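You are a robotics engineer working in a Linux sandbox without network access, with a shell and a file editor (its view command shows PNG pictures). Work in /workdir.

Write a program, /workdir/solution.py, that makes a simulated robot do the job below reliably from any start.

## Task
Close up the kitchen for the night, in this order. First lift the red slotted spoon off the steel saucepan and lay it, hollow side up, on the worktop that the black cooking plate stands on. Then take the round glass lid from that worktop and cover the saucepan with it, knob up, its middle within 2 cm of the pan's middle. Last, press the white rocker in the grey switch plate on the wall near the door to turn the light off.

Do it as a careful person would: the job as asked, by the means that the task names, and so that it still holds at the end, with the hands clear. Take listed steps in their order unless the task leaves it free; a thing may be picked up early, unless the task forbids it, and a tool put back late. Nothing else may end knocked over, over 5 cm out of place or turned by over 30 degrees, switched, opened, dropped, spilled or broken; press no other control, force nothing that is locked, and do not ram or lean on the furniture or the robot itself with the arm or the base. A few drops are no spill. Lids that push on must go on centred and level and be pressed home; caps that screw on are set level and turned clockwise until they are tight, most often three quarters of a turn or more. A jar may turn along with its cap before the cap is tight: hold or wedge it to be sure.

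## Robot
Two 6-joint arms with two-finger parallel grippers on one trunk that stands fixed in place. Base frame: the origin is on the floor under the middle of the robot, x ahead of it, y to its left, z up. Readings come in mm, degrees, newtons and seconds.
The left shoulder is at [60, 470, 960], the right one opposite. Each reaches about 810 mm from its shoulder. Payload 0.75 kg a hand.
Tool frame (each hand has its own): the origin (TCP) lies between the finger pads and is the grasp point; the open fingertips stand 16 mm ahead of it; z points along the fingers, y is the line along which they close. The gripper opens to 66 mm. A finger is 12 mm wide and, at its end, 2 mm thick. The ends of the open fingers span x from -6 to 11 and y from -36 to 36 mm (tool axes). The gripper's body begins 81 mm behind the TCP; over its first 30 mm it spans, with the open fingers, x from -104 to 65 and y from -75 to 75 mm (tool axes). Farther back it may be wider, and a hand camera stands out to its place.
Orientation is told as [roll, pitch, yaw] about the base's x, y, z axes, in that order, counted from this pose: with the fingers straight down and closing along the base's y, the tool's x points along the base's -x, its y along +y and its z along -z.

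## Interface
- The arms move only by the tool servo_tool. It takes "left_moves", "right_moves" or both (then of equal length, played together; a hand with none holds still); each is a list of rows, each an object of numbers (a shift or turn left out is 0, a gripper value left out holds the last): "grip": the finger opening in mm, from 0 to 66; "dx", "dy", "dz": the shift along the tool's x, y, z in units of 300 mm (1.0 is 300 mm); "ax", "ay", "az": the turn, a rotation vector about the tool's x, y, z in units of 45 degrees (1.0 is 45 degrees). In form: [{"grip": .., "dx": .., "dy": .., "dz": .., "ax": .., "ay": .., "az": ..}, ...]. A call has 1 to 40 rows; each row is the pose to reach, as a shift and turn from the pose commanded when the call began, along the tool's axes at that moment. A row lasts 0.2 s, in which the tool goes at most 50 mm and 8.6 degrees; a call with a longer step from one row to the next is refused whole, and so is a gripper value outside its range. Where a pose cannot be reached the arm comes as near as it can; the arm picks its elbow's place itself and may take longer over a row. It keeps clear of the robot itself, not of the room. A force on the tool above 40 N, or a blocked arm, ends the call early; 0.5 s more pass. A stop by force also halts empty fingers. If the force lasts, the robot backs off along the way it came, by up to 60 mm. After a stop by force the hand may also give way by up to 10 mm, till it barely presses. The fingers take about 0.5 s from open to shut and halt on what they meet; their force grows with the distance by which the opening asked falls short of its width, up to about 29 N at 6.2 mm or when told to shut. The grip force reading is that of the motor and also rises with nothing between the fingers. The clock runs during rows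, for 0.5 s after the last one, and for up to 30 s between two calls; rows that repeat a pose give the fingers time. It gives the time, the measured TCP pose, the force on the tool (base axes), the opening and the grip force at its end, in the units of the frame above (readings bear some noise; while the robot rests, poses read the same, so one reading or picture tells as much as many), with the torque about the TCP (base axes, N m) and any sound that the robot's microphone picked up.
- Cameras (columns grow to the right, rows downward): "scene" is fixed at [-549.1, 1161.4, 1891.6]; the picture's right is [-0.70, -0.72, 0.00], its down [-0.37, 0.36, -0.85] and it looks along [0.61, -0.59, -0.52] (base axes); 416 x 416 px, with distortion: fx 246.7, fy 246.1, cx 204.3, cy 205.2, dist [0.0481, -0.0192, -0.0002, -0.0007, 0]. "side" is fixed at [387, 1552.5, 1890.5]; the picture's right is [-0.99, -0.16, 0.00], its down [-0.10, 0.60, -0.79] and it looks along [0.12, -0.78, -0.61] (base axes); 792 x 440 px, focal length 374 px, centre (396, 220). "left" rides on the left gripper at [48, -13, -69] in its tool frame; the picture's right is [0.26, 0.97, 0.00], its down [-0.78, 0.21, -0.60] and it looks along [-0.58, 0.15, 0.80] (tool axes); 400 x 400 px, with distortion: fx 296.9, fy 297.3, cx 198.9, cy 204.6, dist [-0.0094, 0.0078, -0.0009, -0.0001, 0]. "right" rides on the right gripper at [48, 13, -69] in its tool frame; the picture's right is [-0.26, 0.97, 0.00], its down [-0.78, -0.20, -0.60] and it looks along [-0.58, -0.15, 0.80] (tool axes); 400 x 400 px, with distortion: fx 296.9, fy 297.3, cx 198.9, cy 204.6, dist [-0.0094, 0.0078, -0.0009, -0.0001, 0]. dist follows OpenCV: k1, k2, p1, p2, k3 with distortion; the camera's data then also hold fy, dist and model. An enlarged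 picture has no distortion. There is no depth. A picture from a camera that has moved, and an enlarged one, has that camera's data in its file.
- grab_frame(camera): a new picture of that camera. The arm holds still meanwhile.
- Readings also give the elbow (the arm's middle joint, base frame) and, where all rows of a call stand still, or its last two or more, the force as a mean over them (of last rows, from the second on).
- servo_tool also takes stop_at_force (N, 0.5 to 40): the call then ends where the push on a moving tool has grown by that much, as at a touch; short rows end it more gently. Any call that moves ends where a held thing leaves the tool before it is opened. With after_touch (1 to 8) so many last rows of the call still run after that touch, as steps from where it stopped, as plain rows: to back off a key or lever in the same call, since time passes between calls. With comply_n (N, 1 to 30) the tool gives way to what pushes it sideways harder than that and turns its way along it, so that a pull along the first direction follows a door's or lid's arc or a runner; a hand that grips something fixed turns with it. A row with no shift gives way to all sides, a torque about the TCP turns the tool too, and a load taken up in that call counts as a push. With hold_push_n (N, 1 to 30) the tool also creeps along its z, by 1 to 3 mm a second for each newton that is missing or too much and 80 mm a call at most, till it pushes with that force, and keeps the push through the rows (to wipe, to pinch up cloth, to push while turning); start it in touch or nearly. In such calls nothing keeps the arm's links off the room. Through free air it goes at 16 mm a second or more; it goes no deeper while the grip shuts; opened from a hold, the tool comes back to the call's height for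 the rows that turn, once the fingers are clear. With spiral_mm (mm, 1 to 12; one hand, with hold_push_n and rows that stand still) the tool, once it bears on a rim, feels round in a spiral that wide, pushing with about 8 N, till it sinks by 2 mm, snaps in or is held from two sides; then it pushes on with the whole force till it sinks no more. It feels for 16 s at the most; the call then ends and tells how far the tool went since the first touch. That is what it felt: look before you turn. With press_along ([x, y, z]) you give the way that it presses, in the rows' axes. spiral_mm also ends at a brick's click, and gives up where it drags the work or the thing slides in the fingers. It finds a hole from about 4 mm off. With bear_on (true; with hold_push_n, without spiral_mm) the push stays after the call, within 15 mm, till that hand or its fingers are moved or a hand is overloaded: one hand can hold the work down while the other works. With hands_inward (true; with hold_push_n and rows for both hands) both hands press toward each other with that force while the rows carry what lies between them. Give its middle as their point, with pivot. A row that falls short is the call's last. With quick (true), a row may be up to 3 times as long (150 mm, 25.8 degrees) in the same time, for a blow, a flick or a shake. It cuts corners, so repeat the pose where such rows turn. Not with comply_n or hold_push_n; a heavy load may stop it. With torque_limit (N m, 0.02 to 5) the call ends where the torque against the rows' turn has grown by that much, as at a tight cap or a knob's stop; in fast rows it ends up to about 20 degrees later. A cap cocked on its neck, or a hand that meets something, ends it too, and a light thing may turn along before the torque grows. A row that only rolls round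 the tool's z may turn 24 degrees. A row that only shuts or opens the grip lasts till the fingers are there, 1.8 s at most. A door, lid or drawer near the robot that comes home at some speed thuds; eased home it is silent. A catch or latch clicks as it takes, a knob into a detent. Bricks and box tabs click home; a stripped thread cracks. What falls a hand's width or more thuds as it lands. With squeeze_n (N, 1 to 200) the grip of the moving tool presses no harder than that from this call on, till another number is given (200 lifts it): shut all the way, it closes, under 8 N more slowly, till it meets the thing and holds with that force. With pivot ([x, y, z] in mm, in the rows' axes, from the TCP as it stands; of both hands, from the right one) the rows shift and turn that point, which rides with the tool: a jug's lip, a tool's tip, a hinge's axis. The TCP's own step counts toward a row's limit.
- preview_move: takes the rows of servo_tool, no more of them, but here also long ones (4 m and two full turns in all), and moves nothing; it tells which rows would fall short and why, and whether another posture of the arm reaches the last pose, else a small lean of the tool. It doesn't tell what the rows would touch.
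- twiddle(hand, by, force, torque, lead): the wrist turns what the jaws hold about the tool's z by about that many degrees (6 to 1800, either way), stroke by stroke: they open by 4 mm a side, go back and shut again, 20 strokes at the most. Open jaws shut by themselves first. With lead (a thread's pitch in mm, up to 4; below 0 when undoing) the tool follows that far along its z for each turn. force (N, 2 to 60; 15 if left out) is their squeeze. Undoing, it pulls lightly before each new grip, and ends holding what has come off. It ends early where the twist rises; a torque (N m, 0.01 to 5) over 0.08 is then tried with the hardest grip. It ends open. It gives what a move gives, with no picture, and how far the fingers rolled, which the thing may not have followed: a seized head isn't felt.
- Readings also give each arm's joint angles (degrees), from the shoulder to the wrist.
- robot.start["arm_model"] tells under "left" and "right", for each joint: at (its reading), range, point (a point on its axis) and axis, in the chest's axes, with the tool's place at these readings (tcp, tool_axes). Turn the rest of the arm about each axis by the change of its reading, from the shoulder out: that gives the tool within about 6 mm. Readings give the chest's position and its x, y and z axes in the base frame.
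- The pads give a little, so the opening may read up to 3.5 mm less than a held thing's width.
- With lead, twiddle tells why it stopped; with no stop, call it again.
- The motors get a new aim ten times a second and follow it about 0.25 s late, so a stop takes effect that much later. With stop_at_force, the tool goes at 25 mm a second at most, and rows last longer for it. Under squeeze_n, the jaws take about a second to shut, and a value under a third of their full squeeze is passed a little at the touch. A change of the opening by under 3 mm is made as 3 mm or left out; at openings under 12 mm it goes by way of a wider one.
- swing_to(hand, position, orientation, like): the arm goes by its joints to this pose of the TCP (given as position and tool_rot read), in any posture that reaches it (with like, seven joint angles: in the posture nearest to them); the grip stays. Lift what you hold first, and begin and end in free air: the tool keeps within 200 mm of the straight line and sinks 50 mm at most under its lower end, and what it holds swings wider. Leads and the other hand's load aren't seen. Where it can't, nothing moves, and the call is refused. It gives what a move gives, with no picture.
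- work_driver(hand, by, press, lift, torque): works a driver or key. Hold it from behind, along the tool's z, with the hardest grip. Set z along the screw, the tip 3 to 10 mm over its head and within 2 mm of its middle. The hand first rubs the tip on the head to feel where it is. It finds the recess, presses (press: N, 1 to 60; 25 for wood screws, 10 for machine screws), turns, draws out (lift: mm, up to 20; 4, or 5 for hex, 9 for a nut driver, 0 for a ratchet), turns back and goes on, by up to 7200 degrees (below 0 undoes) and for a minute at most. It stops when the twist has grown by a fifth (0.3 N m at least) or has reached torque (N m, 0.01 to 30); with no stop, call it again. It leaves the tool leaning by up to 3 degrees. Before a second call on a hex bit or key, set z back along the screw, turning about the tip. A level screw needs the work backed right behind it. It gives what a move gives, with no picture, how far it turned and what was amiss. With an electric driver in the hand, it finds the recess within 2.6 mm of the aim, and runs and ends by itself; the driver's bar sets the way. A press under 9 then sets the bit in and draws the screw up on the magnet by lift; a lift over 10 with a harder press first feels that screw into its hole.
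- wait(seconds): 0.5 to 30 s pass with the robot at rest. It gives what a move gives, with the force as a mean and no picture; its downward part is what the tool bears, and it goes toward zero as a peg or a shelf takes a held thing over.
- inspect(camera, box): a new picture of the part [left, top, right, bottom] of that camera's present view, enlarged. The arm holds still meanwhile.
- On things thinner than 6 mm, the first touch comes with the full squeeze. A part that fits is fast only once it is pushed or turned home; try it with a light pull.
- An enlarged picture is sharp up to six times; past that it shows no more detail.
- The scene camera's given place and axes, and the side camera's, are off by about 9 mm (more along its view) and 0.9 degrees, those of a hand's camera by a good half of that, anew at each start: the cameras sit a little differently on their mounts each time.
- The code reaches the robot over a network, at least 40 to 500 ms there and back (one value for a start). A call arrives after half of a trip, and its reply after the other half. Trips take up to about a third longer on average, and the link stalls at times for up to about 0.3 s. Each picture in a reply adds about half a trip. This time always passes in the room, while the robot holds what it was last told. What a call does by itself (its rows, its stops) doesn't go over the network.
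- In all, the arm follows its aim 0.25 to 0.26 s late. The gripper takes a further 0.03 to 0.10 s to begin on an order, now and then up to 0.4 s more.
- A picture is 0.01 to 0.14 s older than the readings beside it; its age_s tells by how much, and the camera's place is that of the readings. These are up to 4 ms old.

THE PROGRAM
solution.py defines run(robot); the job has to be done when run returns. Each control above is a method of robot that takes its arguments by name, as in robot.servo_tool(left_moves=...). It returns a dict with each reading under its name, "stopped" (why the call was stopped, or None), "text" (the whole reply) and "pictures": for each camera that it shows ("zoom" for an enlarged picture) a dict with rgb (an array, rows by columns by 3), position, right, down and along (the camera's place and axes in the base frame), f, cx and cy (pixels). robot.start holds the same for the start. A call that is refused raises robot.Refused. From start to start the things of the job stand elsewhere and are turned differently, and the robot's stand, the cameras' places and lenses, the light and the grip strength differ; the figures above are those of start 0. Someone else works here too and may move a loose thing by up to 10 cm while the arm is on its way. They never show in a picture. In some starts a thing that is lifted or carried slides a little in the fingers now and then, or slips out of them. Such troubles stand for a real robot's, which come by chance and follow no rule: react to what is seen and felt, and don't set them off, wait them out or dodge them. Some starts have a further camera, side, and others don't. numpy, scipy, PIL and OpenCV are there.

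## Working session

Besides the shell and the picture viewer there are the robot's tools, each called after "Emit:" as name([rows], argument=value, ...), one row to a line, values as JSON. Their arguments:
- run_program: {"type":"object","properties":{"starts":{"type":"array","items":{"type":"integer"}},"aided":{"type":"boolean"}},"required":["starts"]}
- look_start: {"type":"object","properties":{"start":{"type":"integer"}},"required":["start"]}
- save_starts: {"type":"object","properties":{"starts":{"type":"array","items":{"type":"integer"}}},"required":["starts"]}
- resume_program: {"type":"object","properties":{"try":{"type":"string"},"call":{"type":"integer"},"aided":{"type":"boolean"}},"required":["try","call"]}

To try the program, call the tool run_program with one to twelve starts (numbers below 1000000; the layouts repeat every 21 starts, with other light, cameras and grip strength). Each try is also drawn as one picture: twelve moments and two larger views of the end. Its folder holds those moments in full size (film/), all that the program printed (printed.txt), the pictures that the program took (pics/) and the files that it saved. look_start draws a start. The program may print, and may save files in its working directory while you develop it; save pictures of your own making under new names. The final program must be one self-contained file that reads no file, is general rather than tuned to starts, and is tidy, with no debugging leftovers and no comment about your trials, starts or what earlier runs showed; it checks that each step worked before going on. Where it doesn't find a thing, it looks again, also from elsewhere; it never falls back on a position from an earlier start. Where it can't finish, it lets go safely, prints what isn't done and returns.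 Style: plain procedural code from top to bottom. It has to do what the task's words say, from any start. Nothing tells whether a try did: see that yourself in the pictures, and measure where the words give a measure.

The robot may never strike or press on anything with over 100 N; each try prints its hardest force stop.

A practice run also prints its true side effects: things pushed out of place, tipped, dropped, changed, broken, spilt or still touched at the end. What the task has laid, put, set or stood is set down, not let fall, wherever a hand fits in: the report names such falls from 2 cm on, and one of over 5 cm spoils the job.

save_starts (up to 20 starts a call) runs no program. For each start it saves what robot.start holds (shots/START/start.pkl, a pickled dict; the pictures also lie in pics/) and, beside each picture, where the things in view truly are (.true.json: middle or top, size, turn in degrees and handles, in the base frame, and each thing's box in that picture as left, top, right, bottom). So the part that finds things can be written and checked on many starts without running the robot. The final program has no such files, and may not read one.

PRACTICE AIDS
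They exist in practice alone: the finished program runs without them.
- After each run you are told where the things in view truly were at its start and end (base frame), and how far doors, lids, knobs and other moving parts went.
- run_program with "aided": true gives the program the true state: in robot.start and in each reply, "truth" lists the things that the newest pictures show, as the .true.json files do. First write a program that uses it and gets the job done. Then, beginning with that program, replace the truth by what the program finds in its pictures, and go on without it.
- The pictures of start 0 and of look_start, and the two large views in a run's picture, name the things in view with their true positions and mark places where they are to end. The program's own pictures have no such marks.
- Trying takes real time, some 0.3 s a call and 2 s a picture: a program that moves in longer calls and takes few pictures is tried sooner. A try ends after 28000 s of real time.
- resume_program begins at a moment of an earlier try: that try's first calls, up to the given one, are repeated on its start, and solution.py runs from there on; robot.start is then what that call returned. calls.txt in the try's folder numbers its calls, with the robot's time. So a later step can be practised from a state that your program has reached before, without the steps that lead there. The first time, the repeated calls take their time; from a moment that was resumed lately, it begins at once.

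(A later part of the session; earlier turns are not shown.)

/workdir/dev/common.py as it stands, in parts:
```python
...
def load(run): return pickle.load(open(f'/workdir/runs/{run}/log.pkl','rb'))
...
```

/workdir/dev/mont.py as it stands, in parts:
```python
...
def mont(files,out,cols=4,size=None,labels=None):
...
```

```bash
cd /workdir; cat dev/common.py dev/mont.py dev/summ.py; python3 dev/summ.py 0 21
```

```text
import sys; sys.path.insert(0,'/workdir/dev')
from kin import *
from mont import mont
import pickle, cv2, glob, json
np.set_printoptions(precision=2,suppress=True,linewidth=200)
def load(run): return pickle.load(open(f'/workdir/runs/{run}/log.pkl','rb'))
def truth(r): return {t['name']:t for t in r['truth']}
def pan_mid(T):
    a=np.radians(T['saucepan']['yaw']); p=np.array(T['saucepan']['centre'])-83*np.array([np.cos(a),np.sin(a),0]); p[2]=1064; return p
def cam_of(pic):
    M=np.array([pic['right'],pic['down'],pic['along']]).T; U,_,V=np.linalg.svd(M)
    return np.array(pic['position'],float),U@V
def proj(pic,c,R,P):
    d=(np.asarray(P,float)-c)@R; x=d[...,0]/d[...,2]; y=d[...,1]/d[...,2]
    k=pic.get('dist')
    if k is not None:
        r=np.minimum(x*x+y*y,2); g=1+k[0]*r+k[1]*r*r+k[4]*r**3
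        x,y=x*g+2*k[2]*x*y+k[3]*(r+2*x*x), y*g+k[2]*(r+2*y*y)+2*k[3]*x*y
    return np.stack([pic['cx']+pic['f']*x,pic['cy']+pic.get('fy',pic['f'])*y],-1)
def circ(c,r,n=72):
    a=np.arange(n)*2*np.pi/n; return np.asarray(c)+r*np.stack([np.cos(a),np.sin(a),0*a],1)
def dots(im,uv,col,s=1):
    for u,v in uv:
        if abs(u)<5000 and abs(v)<5000: cv2.circle(im,(int(((u+.5)*s-.5)*16),int(((v+.5)*s-.5)*16)),12,col,-1,cv2.LINE_AA,4)
import sys
from PIL import Image, ImageDraw
def mont(files,out,cols=4,size=None,labels=None):
    ims=[Image.open(f).convert('RGB') if isinstance(f,str) else Image.fromarray(f) for f in files]
    if size: ims=[i.resize((size,int(size*i.height/i.width)),Image.LANCZOS) for i in ims]
    w=max(i.width for i in ims);h=max(i.height for i in ims)
    rows=(len(ims)+cols-1)//cols
    M=Image.new('RGB',(w*cols,h*rows))
    for k,i in enumerate(ims):
        d=ImageDraw.Draw(i); d.text((3,3),labels[k] if labels else (files[k][-28:] if isinstance(files[k],str) else str(k)),fill=(255,255,0))
        M.paste(i,((k%cols)*w,(k//cols)*h))
    M.save(out)
if __name__=='__main__':
    mont(sys.argv[4:],sys.argv[1],int(sys.argv[2]),int(sys.argv[3]) or None)
import pickle,json,glob,os,sys
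import numpy as np
for s in range(int(sys.argv[1]),int(sys.argv[2])):
    st=pickle.load(open(f'shots/{s}/start.pkl','rb'))
    th={}
    for f in glob.glob(f'shots/{s}/pics/*.true.json'):
        for t in json.load(open(f))['things']: th[t['name']]=t
    print('==',s,list(st['pictures']),'L',st['left_position'],'R',st['right_position'],'chest',st['chest position'],'scene',st['pictures']['scene']['position'],st['pictures']['scene']['f'],st['pictures']['scene']['rgb'].shape, st['pictures']['left']['f'])
    for n,t in sorted(th.items()):
        print('   ',n,{k:v for k,v in t.items() if k not in('name','box','moves','shut_open')})
== 0 ['scene', 'right', 'left', 'side'] L [300.4, 469.8, 1158.3] R [300.6, -470.1, 1158.1] chest [0.0, 0.2, 960.1] scene [-549.1 1161.4 1891.6] 246.7 (416, 416, 3) 296.9
    induction plate {'centre': [623.0, 500.0, 942.0], 'size': [290.0, 340.0, 65.0], 'yaw': -90.0, 'tilt': 0, 'foot_top_z': [910.0, 975.0]}
    induction plate heat dial {'centre': [447.0, 420.0, 947.0], 'handles': [[448.0, 420.0, 947.0]], 'axis': [-0.98, 0.0, 0.22], 'pivot': [457.0, 420.0, 944.0], 'now': 210.0}
    light switch rocker {'centre': [50.0, -635.0, 1243.0], 'handles': [[50.0, -635.0, 1223.0]], 'axis': [-1.0, 0.0, 0.0], 'pivot': [50.0, -636.0, 1243.0], 'now': 7.0}
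    right sink unit worktop {'top': [638.0, 678.0, 910.0], 'size': [747.0, 596.0], 'yaw': -90.0}
    saucepan {'centre': [577.0, 456.0, 1024.0], 'size': [344.0, 178.0, 97.0], 'yaw': -180.0, 'tilt': 0, 'foot_top_z': [975.0, 1072.0], 'handles': [[468.0, 456.0, 1060.0]]}
    saucepan lid {'centre': [544.0, 987.0, 939.0], 'size': [180.0, 180.0, 58.0], 'yaw': 55.0, 'tilt': 0, 'foot_top_z': [910.0, 968.0], 'handles': [[544.0, 987.0, 962.0]]}
    slotted spoon {'centre': [642.0, 442.0, 1078.0], 'size': [324.0, 66.0, 23.0], 'yaw': 40.0, 'tilt': 1, 'foot_top_z': [1064.0, 1092.0], 'handles': [[563.0, 375.0, 1073.0]]}
== 1 ['scene', 'right', 'left', 'side'] L [300.5, 469.7, 1157.3] R [300.2, -470.3, 1158.3] chest [-0.0, 0.0, 960.0] scene [-1316.8  1238.6  2294. ] 362.8 (416, 416, 3) 296.9
    induction plate {'centre': [573.0, 500.0, 942.0], 'size': [290.0, 340.0, 65.0], 'yaw': -90.0, 'tilt': 0, 'foot_top_z': [910.0, 975.0]}
    induction plate heat dial {'centre': [397.0, 420.0, 947.0], 'handles': [[398.0, 420.0, 947.0]], 'axis': [-0.98, 0.0, 0.22], 'pivot': [407.0, 420.0, 944.0], 'now': 210.0}
    light switch rocker {'centre': [0.0, -635.0, 1243.0], 'handles': [[0.0, -635.0, 1223.0]], 'axis': [-1.0, 0.0, 0.0], 'pivot': [0.0, -636.0, 1243.0], 'now': 7.0}
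    right sink unit worktop {'top': [588.0, 678.0, 910.0], 'size': [747.0, 596.0], 'yaw': -90.0}
    saucepan {'centre': [601.0, 476.0, 1024.0], 'size': [344.0, 178.0, 97.0], 'yaw': -138.0, 'tilt': 0, 'foot_top_z': [975.0, 1072.0], 'handles': [[520.0, 403.0, 1060.0]]}
    saucepan lid {'centre': [489.0, 989.0, 939.0], 'size': [180.0, 180.0, 58.0], 'yaw': 8.0, 'tilt': 0, 'foot_top_z': [910.0, 968.0], 'handles': [[489.0, 989.0, 962.0]]}
    slotted spoon {'centre': [660.0, 509.0, 1078.0], 'size': [324.0, 66.0, 23.0], 'yaw': 82.0, 'tilt': 1, 'foot_top_z': [1064.0, 1092.0], 'handles': [[645.0, 406.0, 1073.0]]}
== 2 ['scene', 'right', 'left', 'side'] L [300.3, 470.6, 1157.7] R [300.9, -470.3, 1158.1] chest [0.0, -0.1, 960.1] scene [ -57.8 1185.1 2222.1] 272.2 (416, 416, 3) 296.9
    induction plate {'centre': [573.0, 500.0, 942.0], 'size': [290.0, 340.0, 65.0], 'yaw': -90.0, 'tilt': 0, 'foot_top_z': [910.0, 975.0]}
    induction plate heat dial {'centre': [397.0, 420.0, 947.0], 'handles': [[398.0, 420.0, 947.0]], 'axis': [-0.98, 0.0, 0.22], 'pivot': [407.0, 420.0, 944.0], 'now': 210.0}
    light switch rocker {'centre': [0.0, -635.0, 1243.0], 'handles': [[0.0, -635.0, 1223.0]], 'axis': [-1.0, 0.0, 0.0], 'pivot': [0.0, -636.0, 1243.0], 'now': 7.0}
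    right sink unit worktop {'top': [588.0, 678.0, 910.0], 'size': [747.0, 596.0], 'yaw': -90.0}
    saucepan {'centre': [530.0, 443.0, 1024.0], 'size': [344.0, 178.0, 97.0], 'yaw': 171.0, 'tilt': 0, 'foot_top_z': [975.0, 1072.0], 'handles': [[422.0, 459.0, 1060.0]]}
    saucepan lid {'centre': [489.0, 870.0, 939.0], 'size': [180.0, 180.0, 58.0], 'yaw': -93.0, 'tilt': 0, 'foot_top_z': [910.0, 968.0], 'handles': [[489.0, 870.0, 962.0]]}
    slotted spoon {'centre': [592.0, 418.0, 1078.0], 'size': [324.0, 66.0, 23.0], 'yaw': 31.0, 'tilt': 1, 'foot_top_z': [1064.0, 1092.0], 'handles': [[503.0, 364.0, 1073.0]]}
== 3 ['scene', 'right', 'left', 'side'] L [300.5, 469.7, 1158.7] R [300.3, -470.1, 1158.7] chest [-0.1, 0.1, 960.0] scene [ 811.1 1275.5 2067. ] 256.3 (416, 416, 3) 296.9
    induction plate {'centre': [623.0, 450.0, 942.0], 'size': [290.0, 340.0, 65.0], 'yaw': -90.0, 'tilt': 0, 'foot_top_z': [910.0, 975.0]}
    light switch rocker {'centre': [50.0, -685.0, 1243.0], 'handles': [[50.0, -685.0, 1223.0]], 'axis': [-1.0, 0.0, 0.0], 'pivot': [50.0, -686.0, 1243.0], 'now': 7.0}
    right sink unit worktop {'top': [638.0, 628.0, 910.0], 'size': [747.0, 596.0], 'yaw': -90.0}
    saucepan {'centre': [579.0, 477.0, 1024.0], 'size': [344.0, 178.0, 97.0], 'yaw': -172.0, 'tilt': 0, 'foot_top_z': [975.0, 1072.0], 'handles': [[471.0, 463.0, 1060.0]]}
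    saucepan lid {'centre': [552.0, 905.0, 939.0], 'size': [180.0, 180.0, 58.0], 'yaw': -23.0, 'tilt': 0, 'foot_top_z': [910.0, 968.0], 'handles': [[552.0, 905.0, 962.0]]}
    slotted spoon {'centre': [646.0, 471.0, 1078.0], 'size': [324.0, 66.0, 23.0], 'yaw': 48.0, 'tilt': 1, 'foot_top_z': [1064.0, 1092.0], 'handles': [[576.0, 394.0, 1073.0]]}
== 4 ['scene', 'right', 'left', 'side'] L [300.3, 470.1, 1157.9] R [300.2, -470.6, 1158.8] chest [0.0, 0.1, 960.0] scene [-901.2  966.  2316. ] 298.5 (416, 416, 3) 296.9
    induction plate {'centre': [573.0, 500.0, 942.0], 'size': [290.0, 340.0, 65.0], 'yaw': -90.0, 'tilt': 0, 'foot_top_z': [910.0, 975.0]}
    induction plate heat dial {'centre': [397.0, 420.0, 947.0], 'handles': [[398.0, 420.0, 947.0]], 'axis': [-0.98, 0.0, 0.22], 'pivot': [407.0, 420.0, 944.0], 'now': 210.0}
    light switch rocker {'centre': [0.0, -635.0, 1243.0], 'handles': [[0.0, -635.0, 1223.0]], 'axis': [-1.0, 0.0, 0.0], 'pivot': [0.0, -636.0, 1243.0], 'now': 7.0}
    right sink unit worktop {'top': [588.0, 678.0, 910.0], 'size': [747.0, 596.0], 'yaw': -90.0}
    saucepan {'centre': [592.0, 444.0, 1024.0], 'size': [344.0, 178.0, 97.0], 'yaw': -15.0, 'tilt': 0, 'foot_top_z': [975.0, 1072.0], 'handles': [[697.0, 415.0, 1060.0]]}
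    saucepan lid {'centre': [485.0, 988.0, 939.0], 'size': [180.0, 180.0, 58.0], 'yaw': 100.0, 'tilt': 0, 'foot_top_z': [910.0, 968.0], 'handles': [[485.0, 988.0, 962.0]]}
    slotted spoon {'centre': [533.0, 475.0, 1078.0], 'size': [324.0, 66.0, 23.0], 'yaw': -155.0, 'tilt': 1, 'foot_top_z': [1064.0, 1092.0], 'handles': [[627.0, 519.0, 1073.0]]}
== 5 ['scene', 'right', 'left', 'side'] L [300.7, 469.8, 1158.2] R [300.2, -470.4, 1158.5] chest [-0.1, 0.2, 960.0] scene [ 445.7 1289.9 2072.8] 305.8 (416, 416, 3) 296.9
    induction plate {'centre': [573.0, 400.0, 942.0], 'size': [290.0, 340.0, 65.0], 'yaw': -90.0, 'tilt': 0, 'foot_top_z': [910.0, 975.0]}
    induction plate heat dial {'centre': [397.0, 320.0, 947.0], 'handles': [[398.0, 320.0, 947.0]], 'axis': [-0.98, 0.0, 0.22], 'pivot': [407.0, 320.0, 944.0], 'now': 210.0}
    light switch rocker {'centre': [0.0, -735.0, 1243.0], 'handles': [[0.0, -735.0, 1223.0]], 'axis': [-1.0, 0.0, 0.0], 'pivot': [0.0, -736.0, 1243.0], 'now': 7.0}
    right sink unit worktop {'top': [588.0, 578.0, 910.0], 'size': [747.0, 596.0], 'yaw': -90.0}
    saucepan {'centre': [536.0, 359.0, 1024.0], 'size': [344.0, 178.0, 97.0], 'yaw': -175.0, 'tilt': 0, 'foot_top_z': [975.0, 1072.0], 'handles': [[427.0, 349.0, 1060.0]]}
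    saucepan lid {'centre': [421.0, 812.0, 939.0], 'size': [180.0, 180.0, 58.0], 'yaw': 144.0, 'tilt': 0, 'foot_top_z': [910.0, 968.0], 'handles': [[421.0, 812.0, 962.0]]}
    slotted spoon {'centre': [602.0, 350.0, 1078.0], 'size': [324.0, 66.0, 23.0], 'yaw': 45.0, 'tilt': 1, 'foot_top_z': [1064.0, 1092.0], 'handles': [[529.0, 276.0, 1073.0]]}
    top sink unit drawer {'centre': [525.0, 521.0, 787.0], 'handles': [[280.0, 521.0, 805.0]], 'axis': [-1.0, 0.0, 0.0], 'now': 0.0}
== 6 ['scene', 'right', 'left', 'side'] L [300.3, 470.3, 1158.6] R [300.4, -470.0, 1158.7] chest [-0.0, -0.0, 960.2] scene [ 433.1 1345.6 2132. ] 302.0 (416, 416, 3) 296.9
    induction plate {'centre': [573.0, 500.0, 942.0], 'size': [290.0, 340.0, 65.0], 'yaw': -90.0, 'tilt': 0, 'foot_top_z': [910.0, 975.0]}
    induction plate heat dial {'centre': [397.0, 420.0, 947.0], 'handles': [[398.0, 420.0, 947.0]], 'axis': [-0.98, 0.0, 0.22], 'pivot': [407.0, 420.0, 944.0], 'now': 210.0}
    light switch rocker {'centre': [0.0, -635.0, 1243.0], 'handles': [[0.0, -635.0, 1223.0]], 'axis': [-1.0, 0.0, 0.0], 'pivot': [0.0, -636.0, 1243.0], 'now': 7.0}
    right sink unit worktop {'top': [588.0, 678.0, 910.0], 'size': [747.0, 596.0], 'yaw': -90.0}
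    saucepan {'centre': [523.0, 507.0, 1024.0], 'size': [344.0, 178.0, 97.0], 'yaw': 110.0, 'tilt': 0, 'foot_top_z': [975.0, 1072.0], 'handles': [[485.0, 610.0, 1060.0]]}
    saucepan lid {'centre': [492.0, 965.0, 939.0], 'size': [180.0, 180.0, 58.0], 'yaw': -76.0, 'tilt': 0, 'foot_top_z': [910.0, 968.0], 'handles': [[492.0, 965.0, 962.0]]}
    slotted spoon {'centre': [531.0, 441.0, 1078.0], 'size': [324.0, 66.0, 23.0], 'yaw': -30.0, 'tilt': 1, 'foot_top_z': [1064.0, 1092.0], 'handles': [[441.0, 493.0, 1073.0]]}
== 7 ['scene', 'right', 'left', 'side'] L [300.1, 469.5, 1158.3] R [300.1, -470.4, 1158.6] chest [-0.1, 0.1, 960.2] scene [-719.6  420.1 2203. ] 234.0 (416, 416, 3) 296.9
    induction plate {'centre': [573.0, 500.0, 942.0], 'size': [290.0, 340.0, 65.0], 'yaw': -90.0, 'tilt': 0, 'foot_top_z': [910.0, 975.0]}
    induction plate heat dial {'centre': [397.0, 420.0, 947.0], 'handles': [[398.0, 420.0, 947.0]], 'axis': [-0.98, 0.0, 0.22], 'pivot': [407.0, 420.0, 944.0], 'now': 210.0}
    light switch rocker {'centre': [0.0, -635.0, 1243.0], 'handles': [[0.0, -635.0, 1223.0]], 'axis': [-1.0, 0.0, 0.0], 'pivot': [0.0, -636.0, 1243.0], 'now': 7.0}
    right sink unit worktop {'top': [588.0, 678.0, 910.0], 'size': [747.0, 596.0], 'yaw': -90.0}
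    saucepan {'centre': [561.0, 473.0, 1024.0], 'size': [344.0, 178.0, 97.0], 'yaw': -69.0, 'tilt': 0, 'foot_top_z': [975.0, 1072.0], 'handles': [[601.0, 371.0, 1060.0]]}
    saucepan lid {'centre': [512.0, 773.0, 939.0], 'size': [180.0, 180.0, 58.0], 'yaw': 101.0, 'tilt': 0, 'foot_top_z': [910.0, 968.0], 'handles': [[512.0, 773.0, 962.0]]}
    slotted spoon {'centre': [551.0, 539.0, 1078.0], 'size': [324.0, 66.0, 23.0], 'yaw': 151.0, 'tilt': 1, 'foot_top_z': [1064.0, 1092.0], 'handles': [[643.0, 489.0, 1073.0]]}
== 8 ['scene', 'right', 'left', 'side'] L [300.4, 470.1, 1157.9] R [300.6, -470.1, 1158.3] chest [0.0, 0.1, 960.0] scene [  59.  1595.7 2314.7] 370.1 (416, 416, 3) 296.9
    induction plate {'centre': [673.0, 500.0, 942.0], 'size': [290.0, 340.0, 65.0], 'yaw': -90.0, 'tilt': 0, 'foot_top_z': [910.0, 975.0]}
    induction plate heat dial {'centre': [497.0, 420.0, 947.0], 'handles': [[498.0, 420.0, 947.0]], 'axis': [-0.98, 0.0, 0.22], 'pivot': [507.0, 420.0, 944.0], 'now': 210.0}
    light switch rocker {'centre': [100.0, -635.0, 1243.0], 'handles': [[100.0, -635.0, 1223.0]], 'axis': [-1.0, 0.0, 0.0], 'pivot': [100.0, -636.0, 1243.0], 'now': 7.0}
    right sink unit worktop {'top': [688.0, 678.0, 910.0], 'size': [747.0, 596.0], 'yaw': -90.0}
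    saucepan {'centre': [697.0, 477.0, 1024.0], 'size': [344.0, 178.0, 97.0], 'yaw': -71.0, 'tilt': 0, 'foot_top_z': [975.0, 1072.0], 'handles': [[732.0, 374.0, 1060.0]]}
    saucepan lid {'centre': [565.0, 934.0, 939.0], 'size': [180.0, 180.0, 58.0], 'yaw': -5.0, 'tilt': 0, 'foot_top_z': [910.0, 968.0], 'handles': [[565.0, 934.0, 962.0]]}
    slotted spoon {'centre': [690.0, 544.0, 1078.0], 'size': [324.0, 66.0, 23.0], 'yaw': 149.0, 'tilt': 1, 'foot_top_z': [1064.0, 1092.0], 'handles': [[779.0, 490.0, 1073.0]]}
== 9 ['scene', 'right', 'left', 'side'] L [300.4, 470.4, 1158.0] R [300.5, -470.6, 1158.3] chest [-0.0, -0.2, 960.0] scene [-359.8  733.7 2336.4] 244.9 (416, 416, 3) 296.9
    induction plate {'centre': [573.0, 400.0, 942.0], 'size': [290.0, 340.0, 65.0], 'yaw': -90.0, 'tilt': 0, 'foot_top_z': [910.0, 975.0]}
    induction plate heat dial {'centre': [397.0, 320.0, 947.0], 'handles': [[398.0, 320.0, 947.0]], 'axis': [-0.98, 0.0, 0.22], 'pivot': [407.0, 320.0, 944.0], 'now': 210.0}
    light switch rocker {'centre': [0.0, -735.0, 1243.0], 'handles': [[0.0, -735.0, 1223.0]], 'axis': [-1.0, 0.0, 0.0], 'pivot': [0.0, -736.0, 1243.0], 'now': 7.0}
    right sink unit worktop {'top': [588.0, 578.0, 910.0], 'size': [747.0, 596.0], 'yaw': -90.0}
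    saucepan {'centre': [529.0, 408.0, 1024.0], 'size': [344.0, 178.0, 97.0], 'yaw': 135.0, 'tilt': 0, 'foot_top_z': [975.0, 1072.0], 'handles': [[451.0, 485.0, 1060.0]]}
    saucepan lid {'centre': [452.0, 838.0, 939.0], 'size': [180.0, 180.0, 58.0], 'yaw': -169.0, 'tilt': 0, 'foot_top_z': [910.0, 968.0], 'handles': [[452.0, 838.0, 962.0]]}
    slotted spoon {'centre': [565.0, 352.0, 1078.0], 'size': [324.0, 66.0, 23.0], 'yaw': -5.0, 'tilt': 1, 'foot_top_z': [1064.0, 1092.0], 'handles': [[461.0, 360.0, 1073.0]]}
    top sink unit drawer {'centre': [525.0, 521.0, 787.0], 'handles': [[280.0, 521.0, 805.0]], 'axis': [-1.0, 0.0, 0.0], 'now': 0.0}
== 10 ['scene', 'right', 'left', 'side'] L [300.2, 469.8, 1158.3] R [300.3, -470.0, 1157.9] chest [0.0, -0.1, 959.9] scene [ 309.5 1132.4 2330.6] 295.4 (416, 416, 3) 296.9
    induction plate {'centre': [573.0, 450.0, 942.0], 'size': [290.0, 340.0, 65.0], 'yaw': -90.0, 'tilt': 0, 'foot_top_z': [910.0, 975.0]}
    induction plate heat dial {'centre': [397.0, 370.0, 947.0], 'handles': [[398.0, 370.0, 947.0]], 'axis': [-0.98, 0.0, 0.22], 'pivot': [407.0, 370.0, 944.0], 'now': 210.0}
    light switch rocker {'centre': [0.0, -685.0, 1243.0], 'handles': [[0.0, -685.0, 1223.0]], 'axis': [-1.0, 0.0, 0.0], 'pivot': [0.0, -686.0, 1243.0], 'now': 7.0}
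    right sink unit worktop {'top': [588.0, 628.0, 910.0], 'size': [747.0, 596.0], 'yaw': -90.0}
    saucepan {'centre': [529.0, 437.0, 1024.0], 'size': [344.0, 178.0, 97.0], 'yaw': 135.0, 'tilt': 0, 'foot_top_z': [975.0, 1072.0], 'handles': [[452.0, 514.0, 1060.0]]}
    saucepan lid {'centre': [389.0, 942.0, 939.0], 'size': [180.0, 180.0, 58.0], 'yaw': -77.0, 'tilt': 0, 'foot_top_z': [910.0, 968.0], 'handles': [[389.0, 942.0, 962.0]]}
    slotted spoon {'centre': [565.0, 380.0, 1078.0], 'size': [324.0, 66.0, 23.0], 'yaw': -5.0, 'tilt': 1, 'foot_top_z': [1064.0, 1092.0], 'handles': [[461.0, 389.0, 1073.0]]}
    top sink unit drawer {'centre': [525.0, 571.0, 787.0], 'handles': [[280.0, 571.0, 805.0]], 'axis': [-1.0, 0.0, 0.0], 'now': 0.0}
== 11 ['scene', 'right', 'left', 'side'] L [300.5, 469.6, 1158.6] R [300.8, -469.9, 1158.3] chest [-0.2, 0.1, 959.9] scene [-1069.3  1423.5  2323.6] 368.0 (416, 416, 3) 296.9
    induction plate {'centre': [573.0, 400.0, 942.0], 'size': [290.0, 340.0, 65.0], 'yaw': -90.0, 'tilt': 0, 'foot_top_z': [910.0, 975.0]}
    induction plate heat dial {'centre': [397.0, 320.0, 947.0], 'handles': [[398.0, 320.0, 947.0]], 'axis': [-0.98, 0.0, 0.22], 'pivot': [407.0, 320.0, 944.0], 'now': 210.0}
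    light switch rocker {'centre': [0.0, -735.0, 1243.0], 'handles': [[0.0, -735.0, 1223.0]], 'axis': [-1.0, 0.0, 0.0], 'pivot': [0.0, -736.0, 1243.0], 'now': 7.0}
    right sink unit worktop {'top': [588.0, 578.0, 910.0], 'size': [747.0, 596.0], 'yaw': -90.0}
    saucepan {'centre': [543.0, 424.0, 1024.0], 'size': [344.0, 178.0, 97.0], 'yaw': -171.0, 'tilt': 0, 'foot_top_z': [975.0, 1072.0], 'handles': [[435.0, 408.0, 1060.0]]}
    saucepan lid {'centre': [392.0, 730.0, 939.0], 'size': [180.0, 180.0, 58.0], 'yaw': 10.0, 'tilt': 0, 'foot_top_z': [910.0, 968.0], 'handles': [[392.0, 730.0, 962.0]]}
    slotted spoon {'centre': [609.0, 419.0, 1078.0], 'size': [324.0, 66.0, 23.0], 'yaw': 49.0, 'tilt': 1, 'foot_top_z': [1064.0, 1092.0], 'handles': [[541.0, 341.0, 1073.0]]}
    top sink unit drawer {'centre': [525.0, 521.0, 787.0], 'handles': [[280.0, 521.0, 805.0]], 'axis': [-1.0, 0.0, 0.0], 'now': 0.0}
== 12 ['scene', 'right', 'left', 'side'] L [300.4, 470.4, 1158.2] R [300.6, -470.0, 1158.8] chest [0.1, -0.0, 960.0] scene [-508.   613.8 2301.5] 238.3 (416, 416, 3) 296.9
    induction plate {'centre': [573.0, 400.0, 942.0], 'size': [290.0, 340.0, 65.0], 'yaw': -90.0, 'tilt': 0, 'foot_top_z': [910.0, 975.0]}
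    induction plate heat dial {'centre': [397.0, 320.0, 947.0], 'handles': [[398.0, 320.0, 947.0]], 'axis': [-0.98, 0.0, 0.22], 'pivot': [407.0, 320.0, 944.0], 'now': 210.0}
    light switch rocker {'centre': [0.0, -735.0, 1243.0], 'handles': [[0.0, -735.0, 1223.0]], 'axis': [-1.0, 0.0, 0.0], 'pivot': [0.0, -736.0, 1243.0], 'now': 7.0}
    right sink unit worktop {'top': [588.0, 578.0, 910.0], 'size': [747.0, 596.0], 'yaw': -90.0}
    saucepan {'centre': [551.0, 361.0, 1024.0], 'size': [344.0, 178.0, 97.0], 'yaw': -152.0, 'tilt': 0, 'foot_top_z': [975.0, 1072.0], 'handles': [[454.0, 310.0, 1060.0]]}
    saucepan lid {'centre': [528.0, 798.0, 939.0], 'size': [180.0, 180.0, 58.0], 'yaw': -159.0, 'tilt': 0, 'foot_top_z': [910.0, 968.0], 'handles': [[528.0, 798.0, 962.0]]}
    slotted spoon {'centre': [616.0, 378.0, 1078.0], 'size': [324.0, 66.0, 23.0], 'yaw': 68.0, 'tilt': 1, 'foot_top_z': [1064.0, 1092.0], 'handles': [[576.0, 282.0, 1073.0]]}
    top sink unit drawer {'centre': [525.0, 521.0, 787.0], 'handles': [[280.0, 521.0, 805.0]], 'axis': [-1.0, 0.0, 0.0], 'now': 0.0}
== 13 ['scene', 'right', 'left', 'side'] L [300.4, 470.0, 1158.2] R [300.3, -470.2, 1158.4] chest [-0.1, -0.1, 960.0] scene [-918.9  913.5 2316. ] 296.7 (416, 416, 3) 296.9
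    induction plate {'centre': [573.0, 500.0, 942.0], 'size': [290.0, 340.0, 65.0], 'yaw': -90.0, 'tilt': 0, 'foot_top_z': [910.0, 975.0]}
    induction plate heat dial {'centre': [397.0, 420.0, 947.0], 'handles': [[398.0, 420.0, 947.0]], 'axis': [-0.98, 0.0, 0.22], 'pivot': [407.0, 420.0, 944.0], 'now': 210.0}
    light switch rocker {'centre': [0.0, -635.0, 1243.0], 'handles': [[0.0, -635.0, 1223.0]], 'axis': [-1.0, 0.0, 0.0], 'pivot': [0.0, -636.0, 1243.0], 'now': 7.0}
    right sink unit worktop {'top': [588.0, 678.0, 910.0], 'size': [747.0, 596.0], 'yaw': -90.0}
    saucepan {'centre': [535.0, 435.0, 1024.0], 'size': [344.0, 178.0, 97.0], 'yaw': -165.0, 'tilt': 0, 'foot_top_z': [975.0, 1072.0], 'handles': [[429.0, 406.0, 1060.0]]}
    saucepan lid {'centre': [481.0, 874.0, 939.0], 'size': [180.0, 180.0, 58.0], 'yaw': -71.0, 'tilt': 0, 'foot_top_z': [910.0, 968.0], 'handles': [[481.0, 874.0, 962.0]]}
    slotted spoon {'centre': [602.0, 438.0, 1078.0], 'size': [324.0, 66.0, 23.0], 'yaw': 55.0, 'tilt': 1, 'foot_top_z': [1064.0, 1092.0], 'handles': [[542.0, 352.0, 1073.0]]}
== 14 ['scene', 'right', 'left', 'side'] L [300.0, 469.8, 1158.1] R [300.6, -469.6, 1158.7] chest [0.1, -0.2, 960.0] scene [ 251.5 1200.4 2181.4] 322.7 (416, 416, 3) 296.9
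    induction plate {'centre': [573.0, 400.0, 942.0], 'size': [290.0, 340.0, 65.0], 'yaw': -90.0, 'tilt': 0, 'foot_top_z': [910.0, 975.0]}
    induction plate heat dial {'centre': [397.0, 320.0, 947.0], 'handles': [[398.0, 320.0, 947.0]], 'axis': [-0.98, 0.0, 0.22], 'pivot': [407.0, 320.0, 944.0], 'now': 210.0}
    light switch rocker {'centre': [0.0, -735.0, 1243.0], 'handles': [[0.0, -735.0, 1223.0]], 'axis': [-1.0, 0.0, 0.0], 'pivot': [0.0, -736.0, 1243.0], 'now': 7.0}
    right sink unit worktop {'top': [588.0, 578.0, 910.0], 'size': [747.0, 596.0], 'yaw': -90.0}
    saucepan {'centre': [541.0, 397.0, 1024.0], 'size': [344.0, 178.0, 97.0], 'yaw': -145.0, 'tilt': 0, 'foot_top_z': [975.0, 1072.0], 'handles': [[452.0, 333.0, 1060.0]]}
    saucepan lid {'centre': [531.0, 857.0, 939.0], 'size': [180.0, 180.0, 58.0], 'yaw': -13.0, 'tilt': 0, 'foot_top_z': [910.0, 968.0], 'handles': [[531.0, 857.0, 962.0]]}
    slotted spoon {'centre': [603.0, 422.0, 1078.0], 'size': [324.0, 66.0, 23.0], 'yaw': 75.0, 'tilt': 1, 'foot_top_z': [1064.0, 1092.0], 'handles': [[577.0, 322.0, 1073.0]]}
    top sink unit drawer {'centre': [525.0, 521.0, 787.0], 'handles': [[280.0, 521.0, 805.0]], 'axis': [-1.0, 0.0, 0.0], 'now': 0.0}
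== 15 ['scene', 'right', 'left', 'side'] L [300.5, 470.5, 1157.9] R [300.7, -470.2, 1158.6] chest [0.0, -0.0, 959.9] scene [-1013.9   862.3  2269.9] 300.1 (416, 416, 3) 296.9
    induction plate {'centre': [573.0, 500.0, 942.0], 'size': [290.0, 340.0, 65.0], 'yaw': -90.0, 'tilt': 0, 'foot_top_z': [910.0, 975.0]}
    induction plate heat dial {'centre': [397.0, 420.0, 947.0], 'handles': [[398.0, 420.0, 947.0]], 'axis': [-0.98, 0.0, 0.22], 'pivot': [407.0, 420.0, 944.0], 'now': 210.0}
    light switch rocker {'centre': [0.0, -635.0, 1243.0], 'handles': [[0.0, -635.0, 1223.0]], 'axis': [-1.0, 0.0, 0.0], 'pivot': [0.0, -636.0, 1243.0], 'now': 7.0}
    right sink unit worktop {'top': [588.0, 678.0, 910.0], 'size': [747.0, 596.0], 'yaw': -90.0}
    saucepan {'centre': [538.0, 471.0, 1024.0], 'size': [344.0, 178.0, 97.0], 'yaw': -151.0, 'tilt': 0, 'foot_top_z': [975.0, 1072.0], 'handles': [[443.0, 418.0, 1060.0]]}
    saucepan lid {'centre': [394.0, 937.0, 939.0], 'size': [180.0, 180.0, 58.0], 'yaw': 163.0, 'tilt': 0, 'foot_top_z': [910.0, 968.0], 'handles': [[394.0, 937.0, 962.0]]}
    slotted spoon {'centre': [603.0, 489.0, 1078.0], 'size': [324.0, 66.0, 23.0], 'yaw': 69.0, 'tilt': 1, 'foot_top_z': [1064.0, 1092.0], 'handles': [[565.0, 392.0, 1073.0]]}
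== 16 ['scene', 'right', 'left', 'side'] L [300.0, 469.6, 1158.2] R [300.2, -470.6, 1158.6] chest [0.0, 0.1, 960.2] scene [   6.  1093.1 2270.2] 272.6 (416, 416, 3) 296.9
    induction plate {'centre': [623.0, 450.0, 942.0], 'size': [290.0, 340.0, 65.0], 'yaw': -90.0, 'tilt': 0, 'foot_top_z': [910.0, 975.0]}
    induction plate heat dial {'centre': [447.0, 370.0, 947.0], 'handles': [[448.0, 370.0, 947.0]], 'axis': [-0.98, 0.0, 0.22], 'pivot': [457.0, 370.0, 944.0], 'now': 210.0}
    light switch rocker {'centre': [50.0, -685.0, 1243.0], 'handles': [[50.0, -685.0, 1223.0]], 'axis': [-1.0, 0.0, 0.0], 'pivot': [50.0, -686.0, 1243.0], 'now': 7.0}
    right sink unit worktop {'top': [638.0, 628.0, 910.0], 'size': [747.0, 596.0], 'yaw': -90.0}
    saucepan {'centre': [595.0, 446.0, 1024.0], 'size': [344.0, 178.0, 97.0], 'yaw': 150.0, 'tilt': 0, 'foot_top_z': [975.0, 1072.0], 'handles': [[500.0, 500.0, 1060.0]]}
    saucepan lid {'centre': [494.0, 841.0, 939.0], 'size': [180.0, 180.0, 58.0], 'yaw': 14.0, 'tilt': 0, 'foot_top_z': [910.0, 968.0], 'handles': [[494.0, 841.0, 962.0]]}
    slotted spoon {'centre': [644.0, 401.0, 1078.0], 'size': [324.0, 66.0, 23.0], 'yaw': 10.0, 'tilt': 1, 'foot_top_z': [1064.0, 1092.0], 'handles': [[542.0, 382.0, 1073.0]]}
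== 17 ['scene', 'right', 'left', 'side'] L [300.3, 470.2, 1157.5] R [300.7, -470.0, 1158.2] chest [0.1, -0.1, 960.1] scene [-180.9  885.2 2301.3] 252.9 (416, 416, 3) 296.9
    induction plate {'centre': [673.0, 400.0, 942.0], 'size': [290.0, 340.0, 65.0], 'yaw': -90.0, 'tilt': 0, 'foot_top_z': [910.0, 975.0]}
    induction plate heat dial {'centre': [497.0, 320.0, 947.0], 'handles': [[498.0, 320.0, 947.0]], 'axis': [-0.98, 0.0, 0.22], 'pivot': [507.0, 320.0, 944.0], 'now': 210.0}
    light switch rocker {'centre': [100.0, -735.0, 1243.0], 'handles': [[100.0, -735.0, 1223.0]], 'axis': [-1.0, 0.0, 0.0], 'pivot': [100.0, -736.0, 1243.0], 'now': 7.0}
    right sink unit worktop {'top': [688.0, 578.0, 910.0], 'size': [747.0, 596.0], 'yaw': -90.0}
    saucepan {'centre': [623.0, 371.0, 1024.0], 'size': [344.0, 178.0, 97.0], 'yaw': -178.0, 'tilt': 0, 'foot_top_z': [975.0, 1072.0], 'handles': [[514.0, 367.0, 1060.0]]}
    saucepan lid {'centre': [508.0, 883.0, 939.0], 'size': [180.0, 180.0, 58.0], 'yaw': 27.0, 'tilt': 0, 'foot_top_z': [910.0, 968.0], 'handles': [[508.0, 883.0, 962.0]]}
    slotted spoon {'centre': [688.0, 358.0, 1078.0], 'size': [324.0, 66.0, 23.0], 'yaw': 42.0, 'tilt': 1, 'foot_top_z': [1064.0, 1092.0], 'handles': [[611.0, 288.0, 1073.0]]}
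== 18 ['scene', 'right', 'left', 'side'] L [300.1, 470.1, 1157.9] R [300.3, -469.6, 1158.2] chest [-0.0, 0.1, 960.1] scene [-289.   946.8 2302.6] 250.9 (416, 416, 3) 296.9
    induction plate {'centre': [573.0, 500.0, 942.0], 'size': [290.0, 340.0, 65.0], 'yaw': -90.0, 'tilt': 0, 'foot_top_z': [910.0, 975.0]}
    induction plate heat dial {'centre': [397.0, 420.0, 947.0], 'handles': [[398.0, 420.0, 947.0]], 'axis': [-0.98, 0.0, 0.22], 'pivot': [407.0, 420.0, 944.0], 'now': 210.0}
    light switch rocker {'centre': [0.0, -635.0, 1243.0], 'handles': [[0.0, -635.0, 1223.0]], 'axis': [-1.0, 0.0, 0.0], 'pivot': [0.0, -636.0, 1243.0], 'now': 7.0}
    right sink unit worktop {'top': [588.0, 678.0, 910.0], 'size': [747.0, 596.0], 'yaw': -90.0}
    saucepan {'centre': [546.0, 510.0, 1024.0], 'size': [344.0, 178.0, 97.0], 'yaw': 72.0, 'tilt': 0, 'foot_top_z': [975.0, 1072.0], 'handles': [[580.0, 614.0, 1060.0]]}
    saucepan lid {'centre': [474.0, 806.0, 939.0], 'size': [180.0, 180.0, 58.0], 'yaw': 83.0, 'tilt': 0, 'foot_top_z': [910.0, 968.0], 'handles': [[474.0, 806.0, 962.0]]}
    slotted spoon {'centre': [511.0, 453.0, 1078.0], 'size': [324.0, 66.0, 23.0], 'yaw': -68.0, 'tilt': 1, 'foot_top_z': [1064.0, 1092.0], 'handles': [[473.0, 549.0, 1073.0]]}
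== 19 ['scene', 'right', 'left', 'side'] L [300.9, 470.1, 1158.3] R [300.5, -469.7, 1158.1] chest [0.1, 0.2, 960.0] scene [ 519.6 1208.6 2258.9] 270.6 (416, 416, 3) 296.9
    induction plate {'centre': [573.0, 500.0, 942.0], 'size': [290.0, 340.0, 65.0], 'yaw': -90.0, 'tilt': 0, 'foot_top_z': [910.0, 975.0]}
    induction plate heat dial {'centre': [397.0, 420.0, 947.0], 'handles': [[398.0, 420.0, 947.0]], 'axis': [-0.98, 0.0, 0.22], 'pivot': [407.0, 420.0, 944.0], 'now': 210.0}
    light switch rocker {'centre': [0.0, -635.0, 1243.0], 'handles': [[0.0, -635.0, 1223.0]], 'axis': [-1.0, 0.0, 0.0], 'pivot': [0.0, -636.0, 1243.0], 'now': 7.0}
    right sink unit worktop {'top': [588.0, 678.0, 910.0], 'size': [747.0, 596.0], 'yaw': -90.0}
    saucepan {'centre': [560.0, 473.0, 1024.0], 'size': [344.0, 178.0, 97.0], 'yaw': -128.0, 'tilt': 0, 'foot_top_z': [975.0, 1072.0], 'handles': [[494.0, 386.0, 1060.0]]}
    saucepan lid {'centre': [466.0, 843.0, 939.0], 'size': [180.0, 180.0, 58.0], 'yaw': 149.0, 'tilt': 0, 'foot_top_z': [910.0, 968.0], 'handles': [[466.0, 843.0, 962.0]]}
    slotted spoon {'centre': [612.0, 516.0, 1078.0], 'size': [324.0, 66.0, 23.0], 'yaw': 93.0, 'tilt': 1, 'foot_top_z': [1064.0, 1092.0], 'handles': [[617.0, 412.0, 1073.0]]}
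== 20 ['scene', 'right', 'left', 'side'] L [300.4, 470.2, 1158.4] R [300.5, -470.3, 1158.3] chest [0.1, -0.1, 959.9] scene [-978.7  786.4 2314.5] 336.5 (416, 416, 3) 296.9
    induction plate {'centre': [573.0, 500.0, 942.0], 'size': [290.0, 340.0, 65.0], 'yaw': -90.0, 'tilt': 0, 'foot_top_z': [910.0, 975.0]}
    induction plate heat dial {'centre': [397.0, 420.0, 947.0], 'handles': [[398.0, 420.0, 947.0]], 'axis': [-0.98, 0.0, 0.22], 'pivot': [407.0, 420.0, 944.0], 'now': 210.0}
    light switch rocker {'centre': [0.0, -635.0, 1243.0], 'handles': [[0.0, -635.0, 1223.0]], 'axis': [-1.0, 0.0, 0.0], 'pivot': [0.0, -636.0, 1243.0], 'now': 7.0}
    right sink unit worktop {'top': [588.0, 678.0, 910.0], 'size': [747.0, 596.0], 'yaw': -90.0}
    saucepan {'centre': [540.0, 466.0, 1024.0], 'size': [344.0, 178.0, 97.0], 'yaw': -86.0, 'tilt': 0, 'foot_top_z': [975.0, 1072.0], 'handles': [[548.0, 357.0, 1060.0]]}
    saucepan lid {'centre': [431.0, 863.0, 939.0], 'size': [180.0, 180.0, 58.0], 'yaw': -162.0, 'tilt': 0, 'foot_top_z': [910.0, 968.0], 'handles': [[431.0, 863.0, 962.0]]}
    slotted spoon {'centre': [550.0, 532.0, 1078.0], 'size': [324.0, 66.0, 23.0], 'yaw': 134.0, 'tilt': 1, 'foot_top_z': [1064.0, 1092.0], 'handles': [[623.0, 458.0, 1073.0]]}
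```

View /workdir/start0/pics/000_side.png

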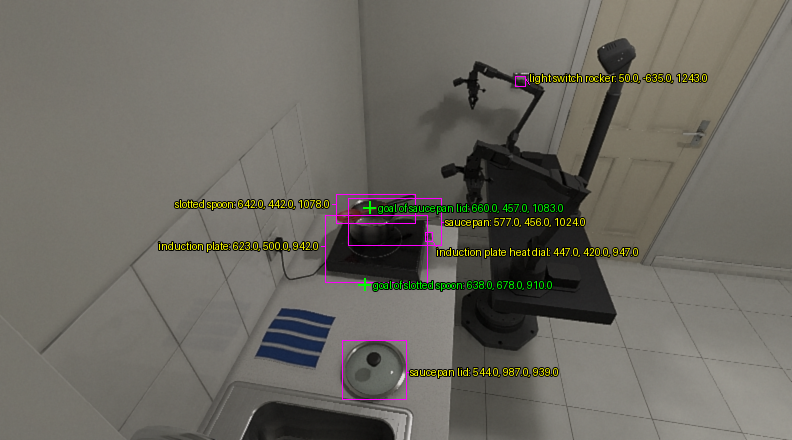

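```bash
cd /workdir; ls runs/004_start0/pics | head -60; python3 dev/mont.py /tmp/m.png 6 260 $(ls runs/004_start0/pics/*left.png | head -30)
```

```text
000_left.json
000_left.png
000_right.json
000_right.png
000_scene.json
000_scene.png
000_side.json
000_side.png
003_left.json
003_left.png
007_left.json
007_left.png
010_left.json
010_left.png
014_left.json
014_left.png
017_left.json
017_left.png
021_left.json
021_left.png
024_left.json
024_left.png
028_left.json
028_left.png
031_left.json
031_left.png
035_left.json
035_left.png
038_left.json
038_left.png
042_left.json
042_left.png
045_left.json
045_left.png
049_left.json
049_left.png
052_left.json
052_left.png
056_left.json
056_left.png
060_left.json
060_left.png
064_left.json
064_left.png
067_left.json
067_left.png
071_left.json
071_left.png
074_left.json
074_left.png
078_left.json
078_left.png
081_left.json
081_left.png
085_left.json
085_left.png
089_left.json
089_left.png
092_left.json
092_left.png
```

View /tmp/m.png

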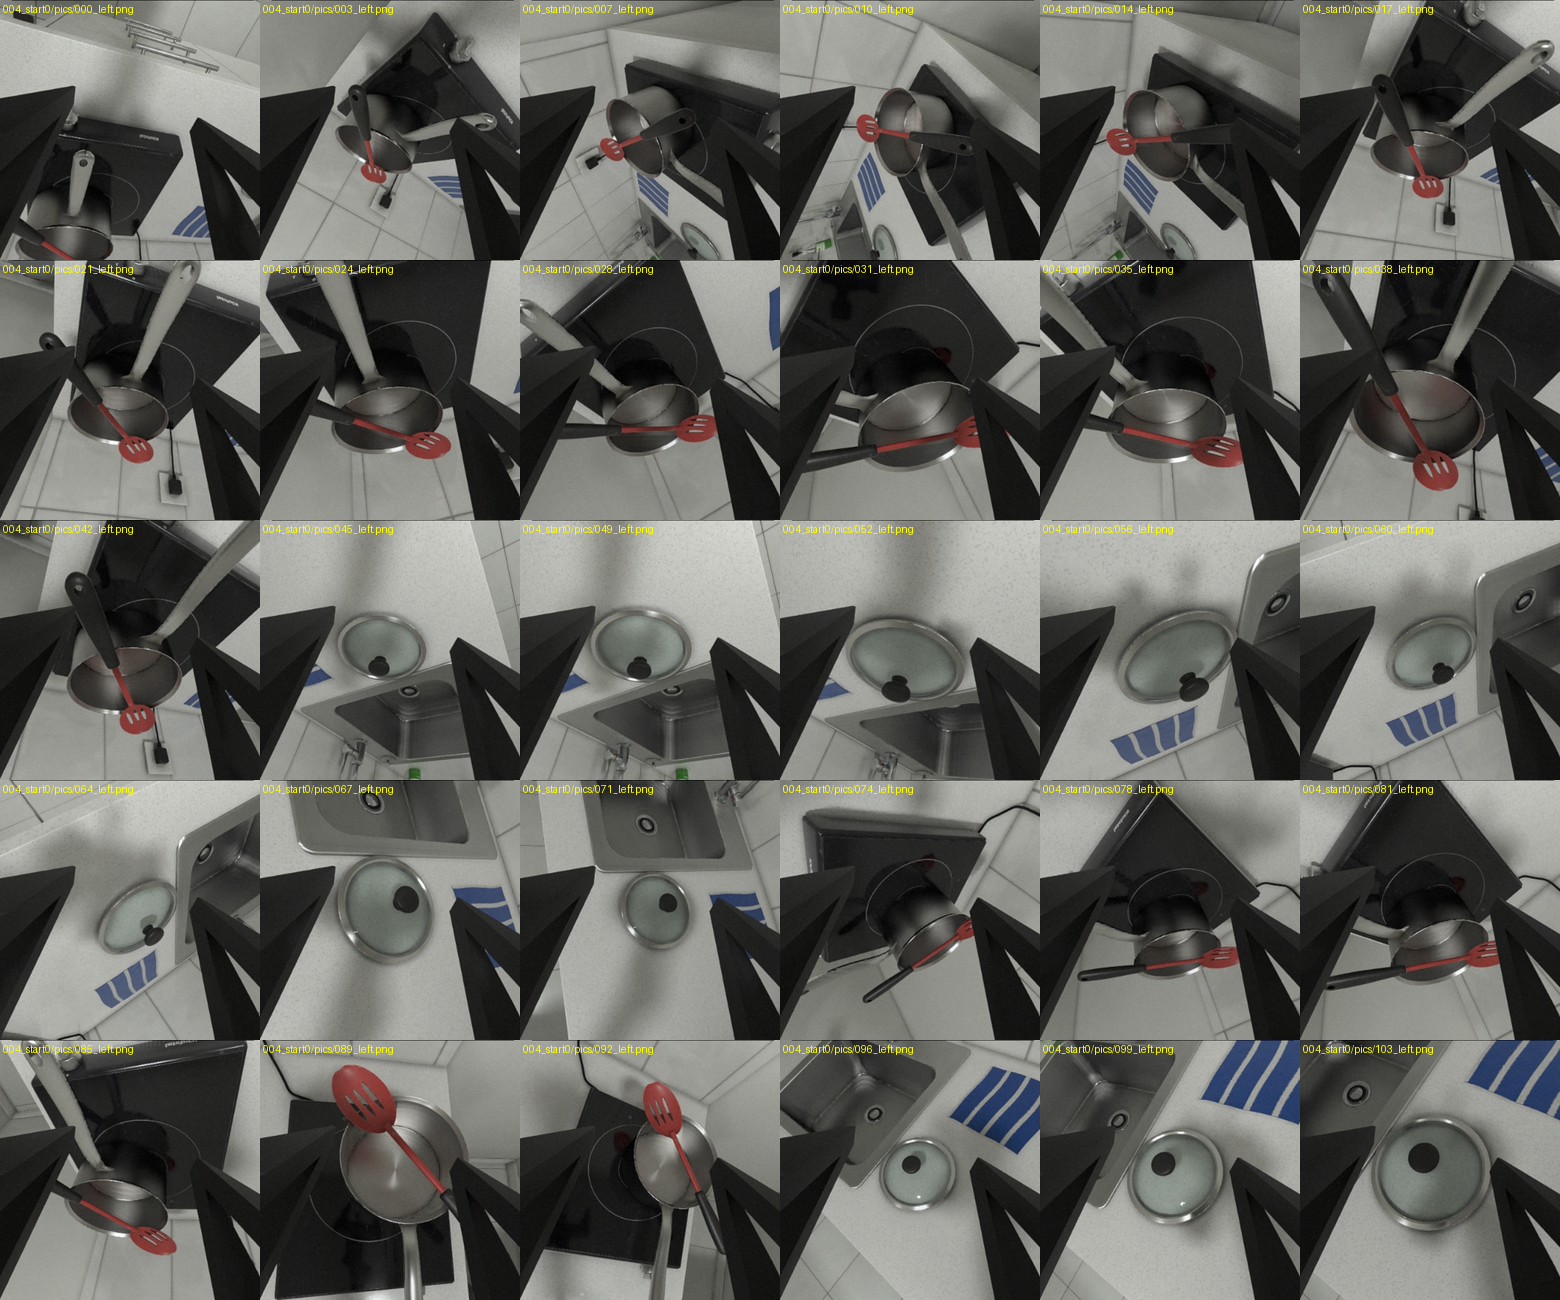

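```bash
cd /workdir; ls runs/005_start2/pics/*.png | tr '\n' ' '; python3 - <<'E'
import sys; sys.path.insert(0,'dev')
from common import *
L=load('005_start2')
z=[l for l in L if l['tag']=='zoom']
mont([l['pictures']['zoom']['rgb'] for l in z],'/tmp/m.png',4,400)
L=load('004_start0'); z=[l for l in L if l['tag']=='zoom']; print(len(z))
print(L[0].keys()); print(L[0]['truth'][0]); print(L[0]['pictures']['left'].keys()); print({k:v for k,v in L[0]['pictures']['left'].items() if k!='rgb'})
E
```

```text
runs/005_start2/pics/000_left.png runs/005_start2/pics/000_right.png runs/005_start2/pics/000_scene.png runs/005_start2/pics/000_side.png runs/005_start2/pics/006_left.png runs/005_start2/pics/007_zoom.png runs/005_start2/pics/009_left.png runs/005_start2/pics/010_zoom.png runs/005_start2/pics/012_left.png runs/005_start2/pics/013_zoom.png runs/005_start2/pics/016_left.png runs/005_start2/pics/017_zoom.png runs/005_start2/pics/019_left.png runs/005_start2/pics/020_zoom.png runs/005_start2/pics/022_left.png runs/005_start2/pics/023_zoom.png runs/005_start2/pics/026_left.png runs/005_start2/pics/027_zoom.png runs/005_start2/pics/028_left.png runs/005_start2/pics/029_zoom.png runs/005_start2/pics/030_zoom.png runs/005_start2/pics/120_left.png runs/005_start2/pics/121_zoom.png runs/005_start2/pics/126_left.png runs/005_start2/pics/127_zoom.png runs/005_start2/pics/128_left.png runs/005_start2/pics/129_zoom.png runs/005_start2/pics/130_left.png runs/005_start2/pics/131_zoom.png 6
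dict_keys(['stopped', 'time', 'left_position', 'left_tool_rot', 'left_ft_force', 'left_ft_torque', 'left_gripper_width', 'left_finger_force', 'left_joint angles', 'left_elbow', 'right_position', 'right_tool_rot', 'right_ft_force', 'right_ft_torque', 'right_gripper_width', 'right_finger_force', 'right_joint angles', 'right_elbow', 'chest position', 'chest axes', 'truth', 'pictures', 'arm_model', 'tag', 'text'])
{'name': 'slotted spoon', 'centre': [642.0, 442.0, 1078.0], 'size': [324.0, 66.0, 23.0], 'yaw': 40.0, 'tilt': 1, 'foot_top_z': [1064.0, 1092.0], 'handles': [[563.0, 375.0, 1073.0]]}
dict_keys(['position', 'right', 'down', 'along', 'f', 'cx', 'cy', 'fy', 'dist', 'model', 'age_s', 'rgb'])
{'position': array([ 251.9,  457. , 1227.1]), 'right': array([-0.26,  0.97,  0.  ]), 'down': array([0.78, 0.21, 0.59]), 'along': array([ 0.57,  0.15, -0.81]), 'f': 296.9, 'cx': 198.9, 'cy': 204.6, 'fy': 297.3, 'dist': array([-0.01,  0.01, -0.  , -0.  ,  0.  ]), 'model': 'radial', 'age_s': 0.03}
```

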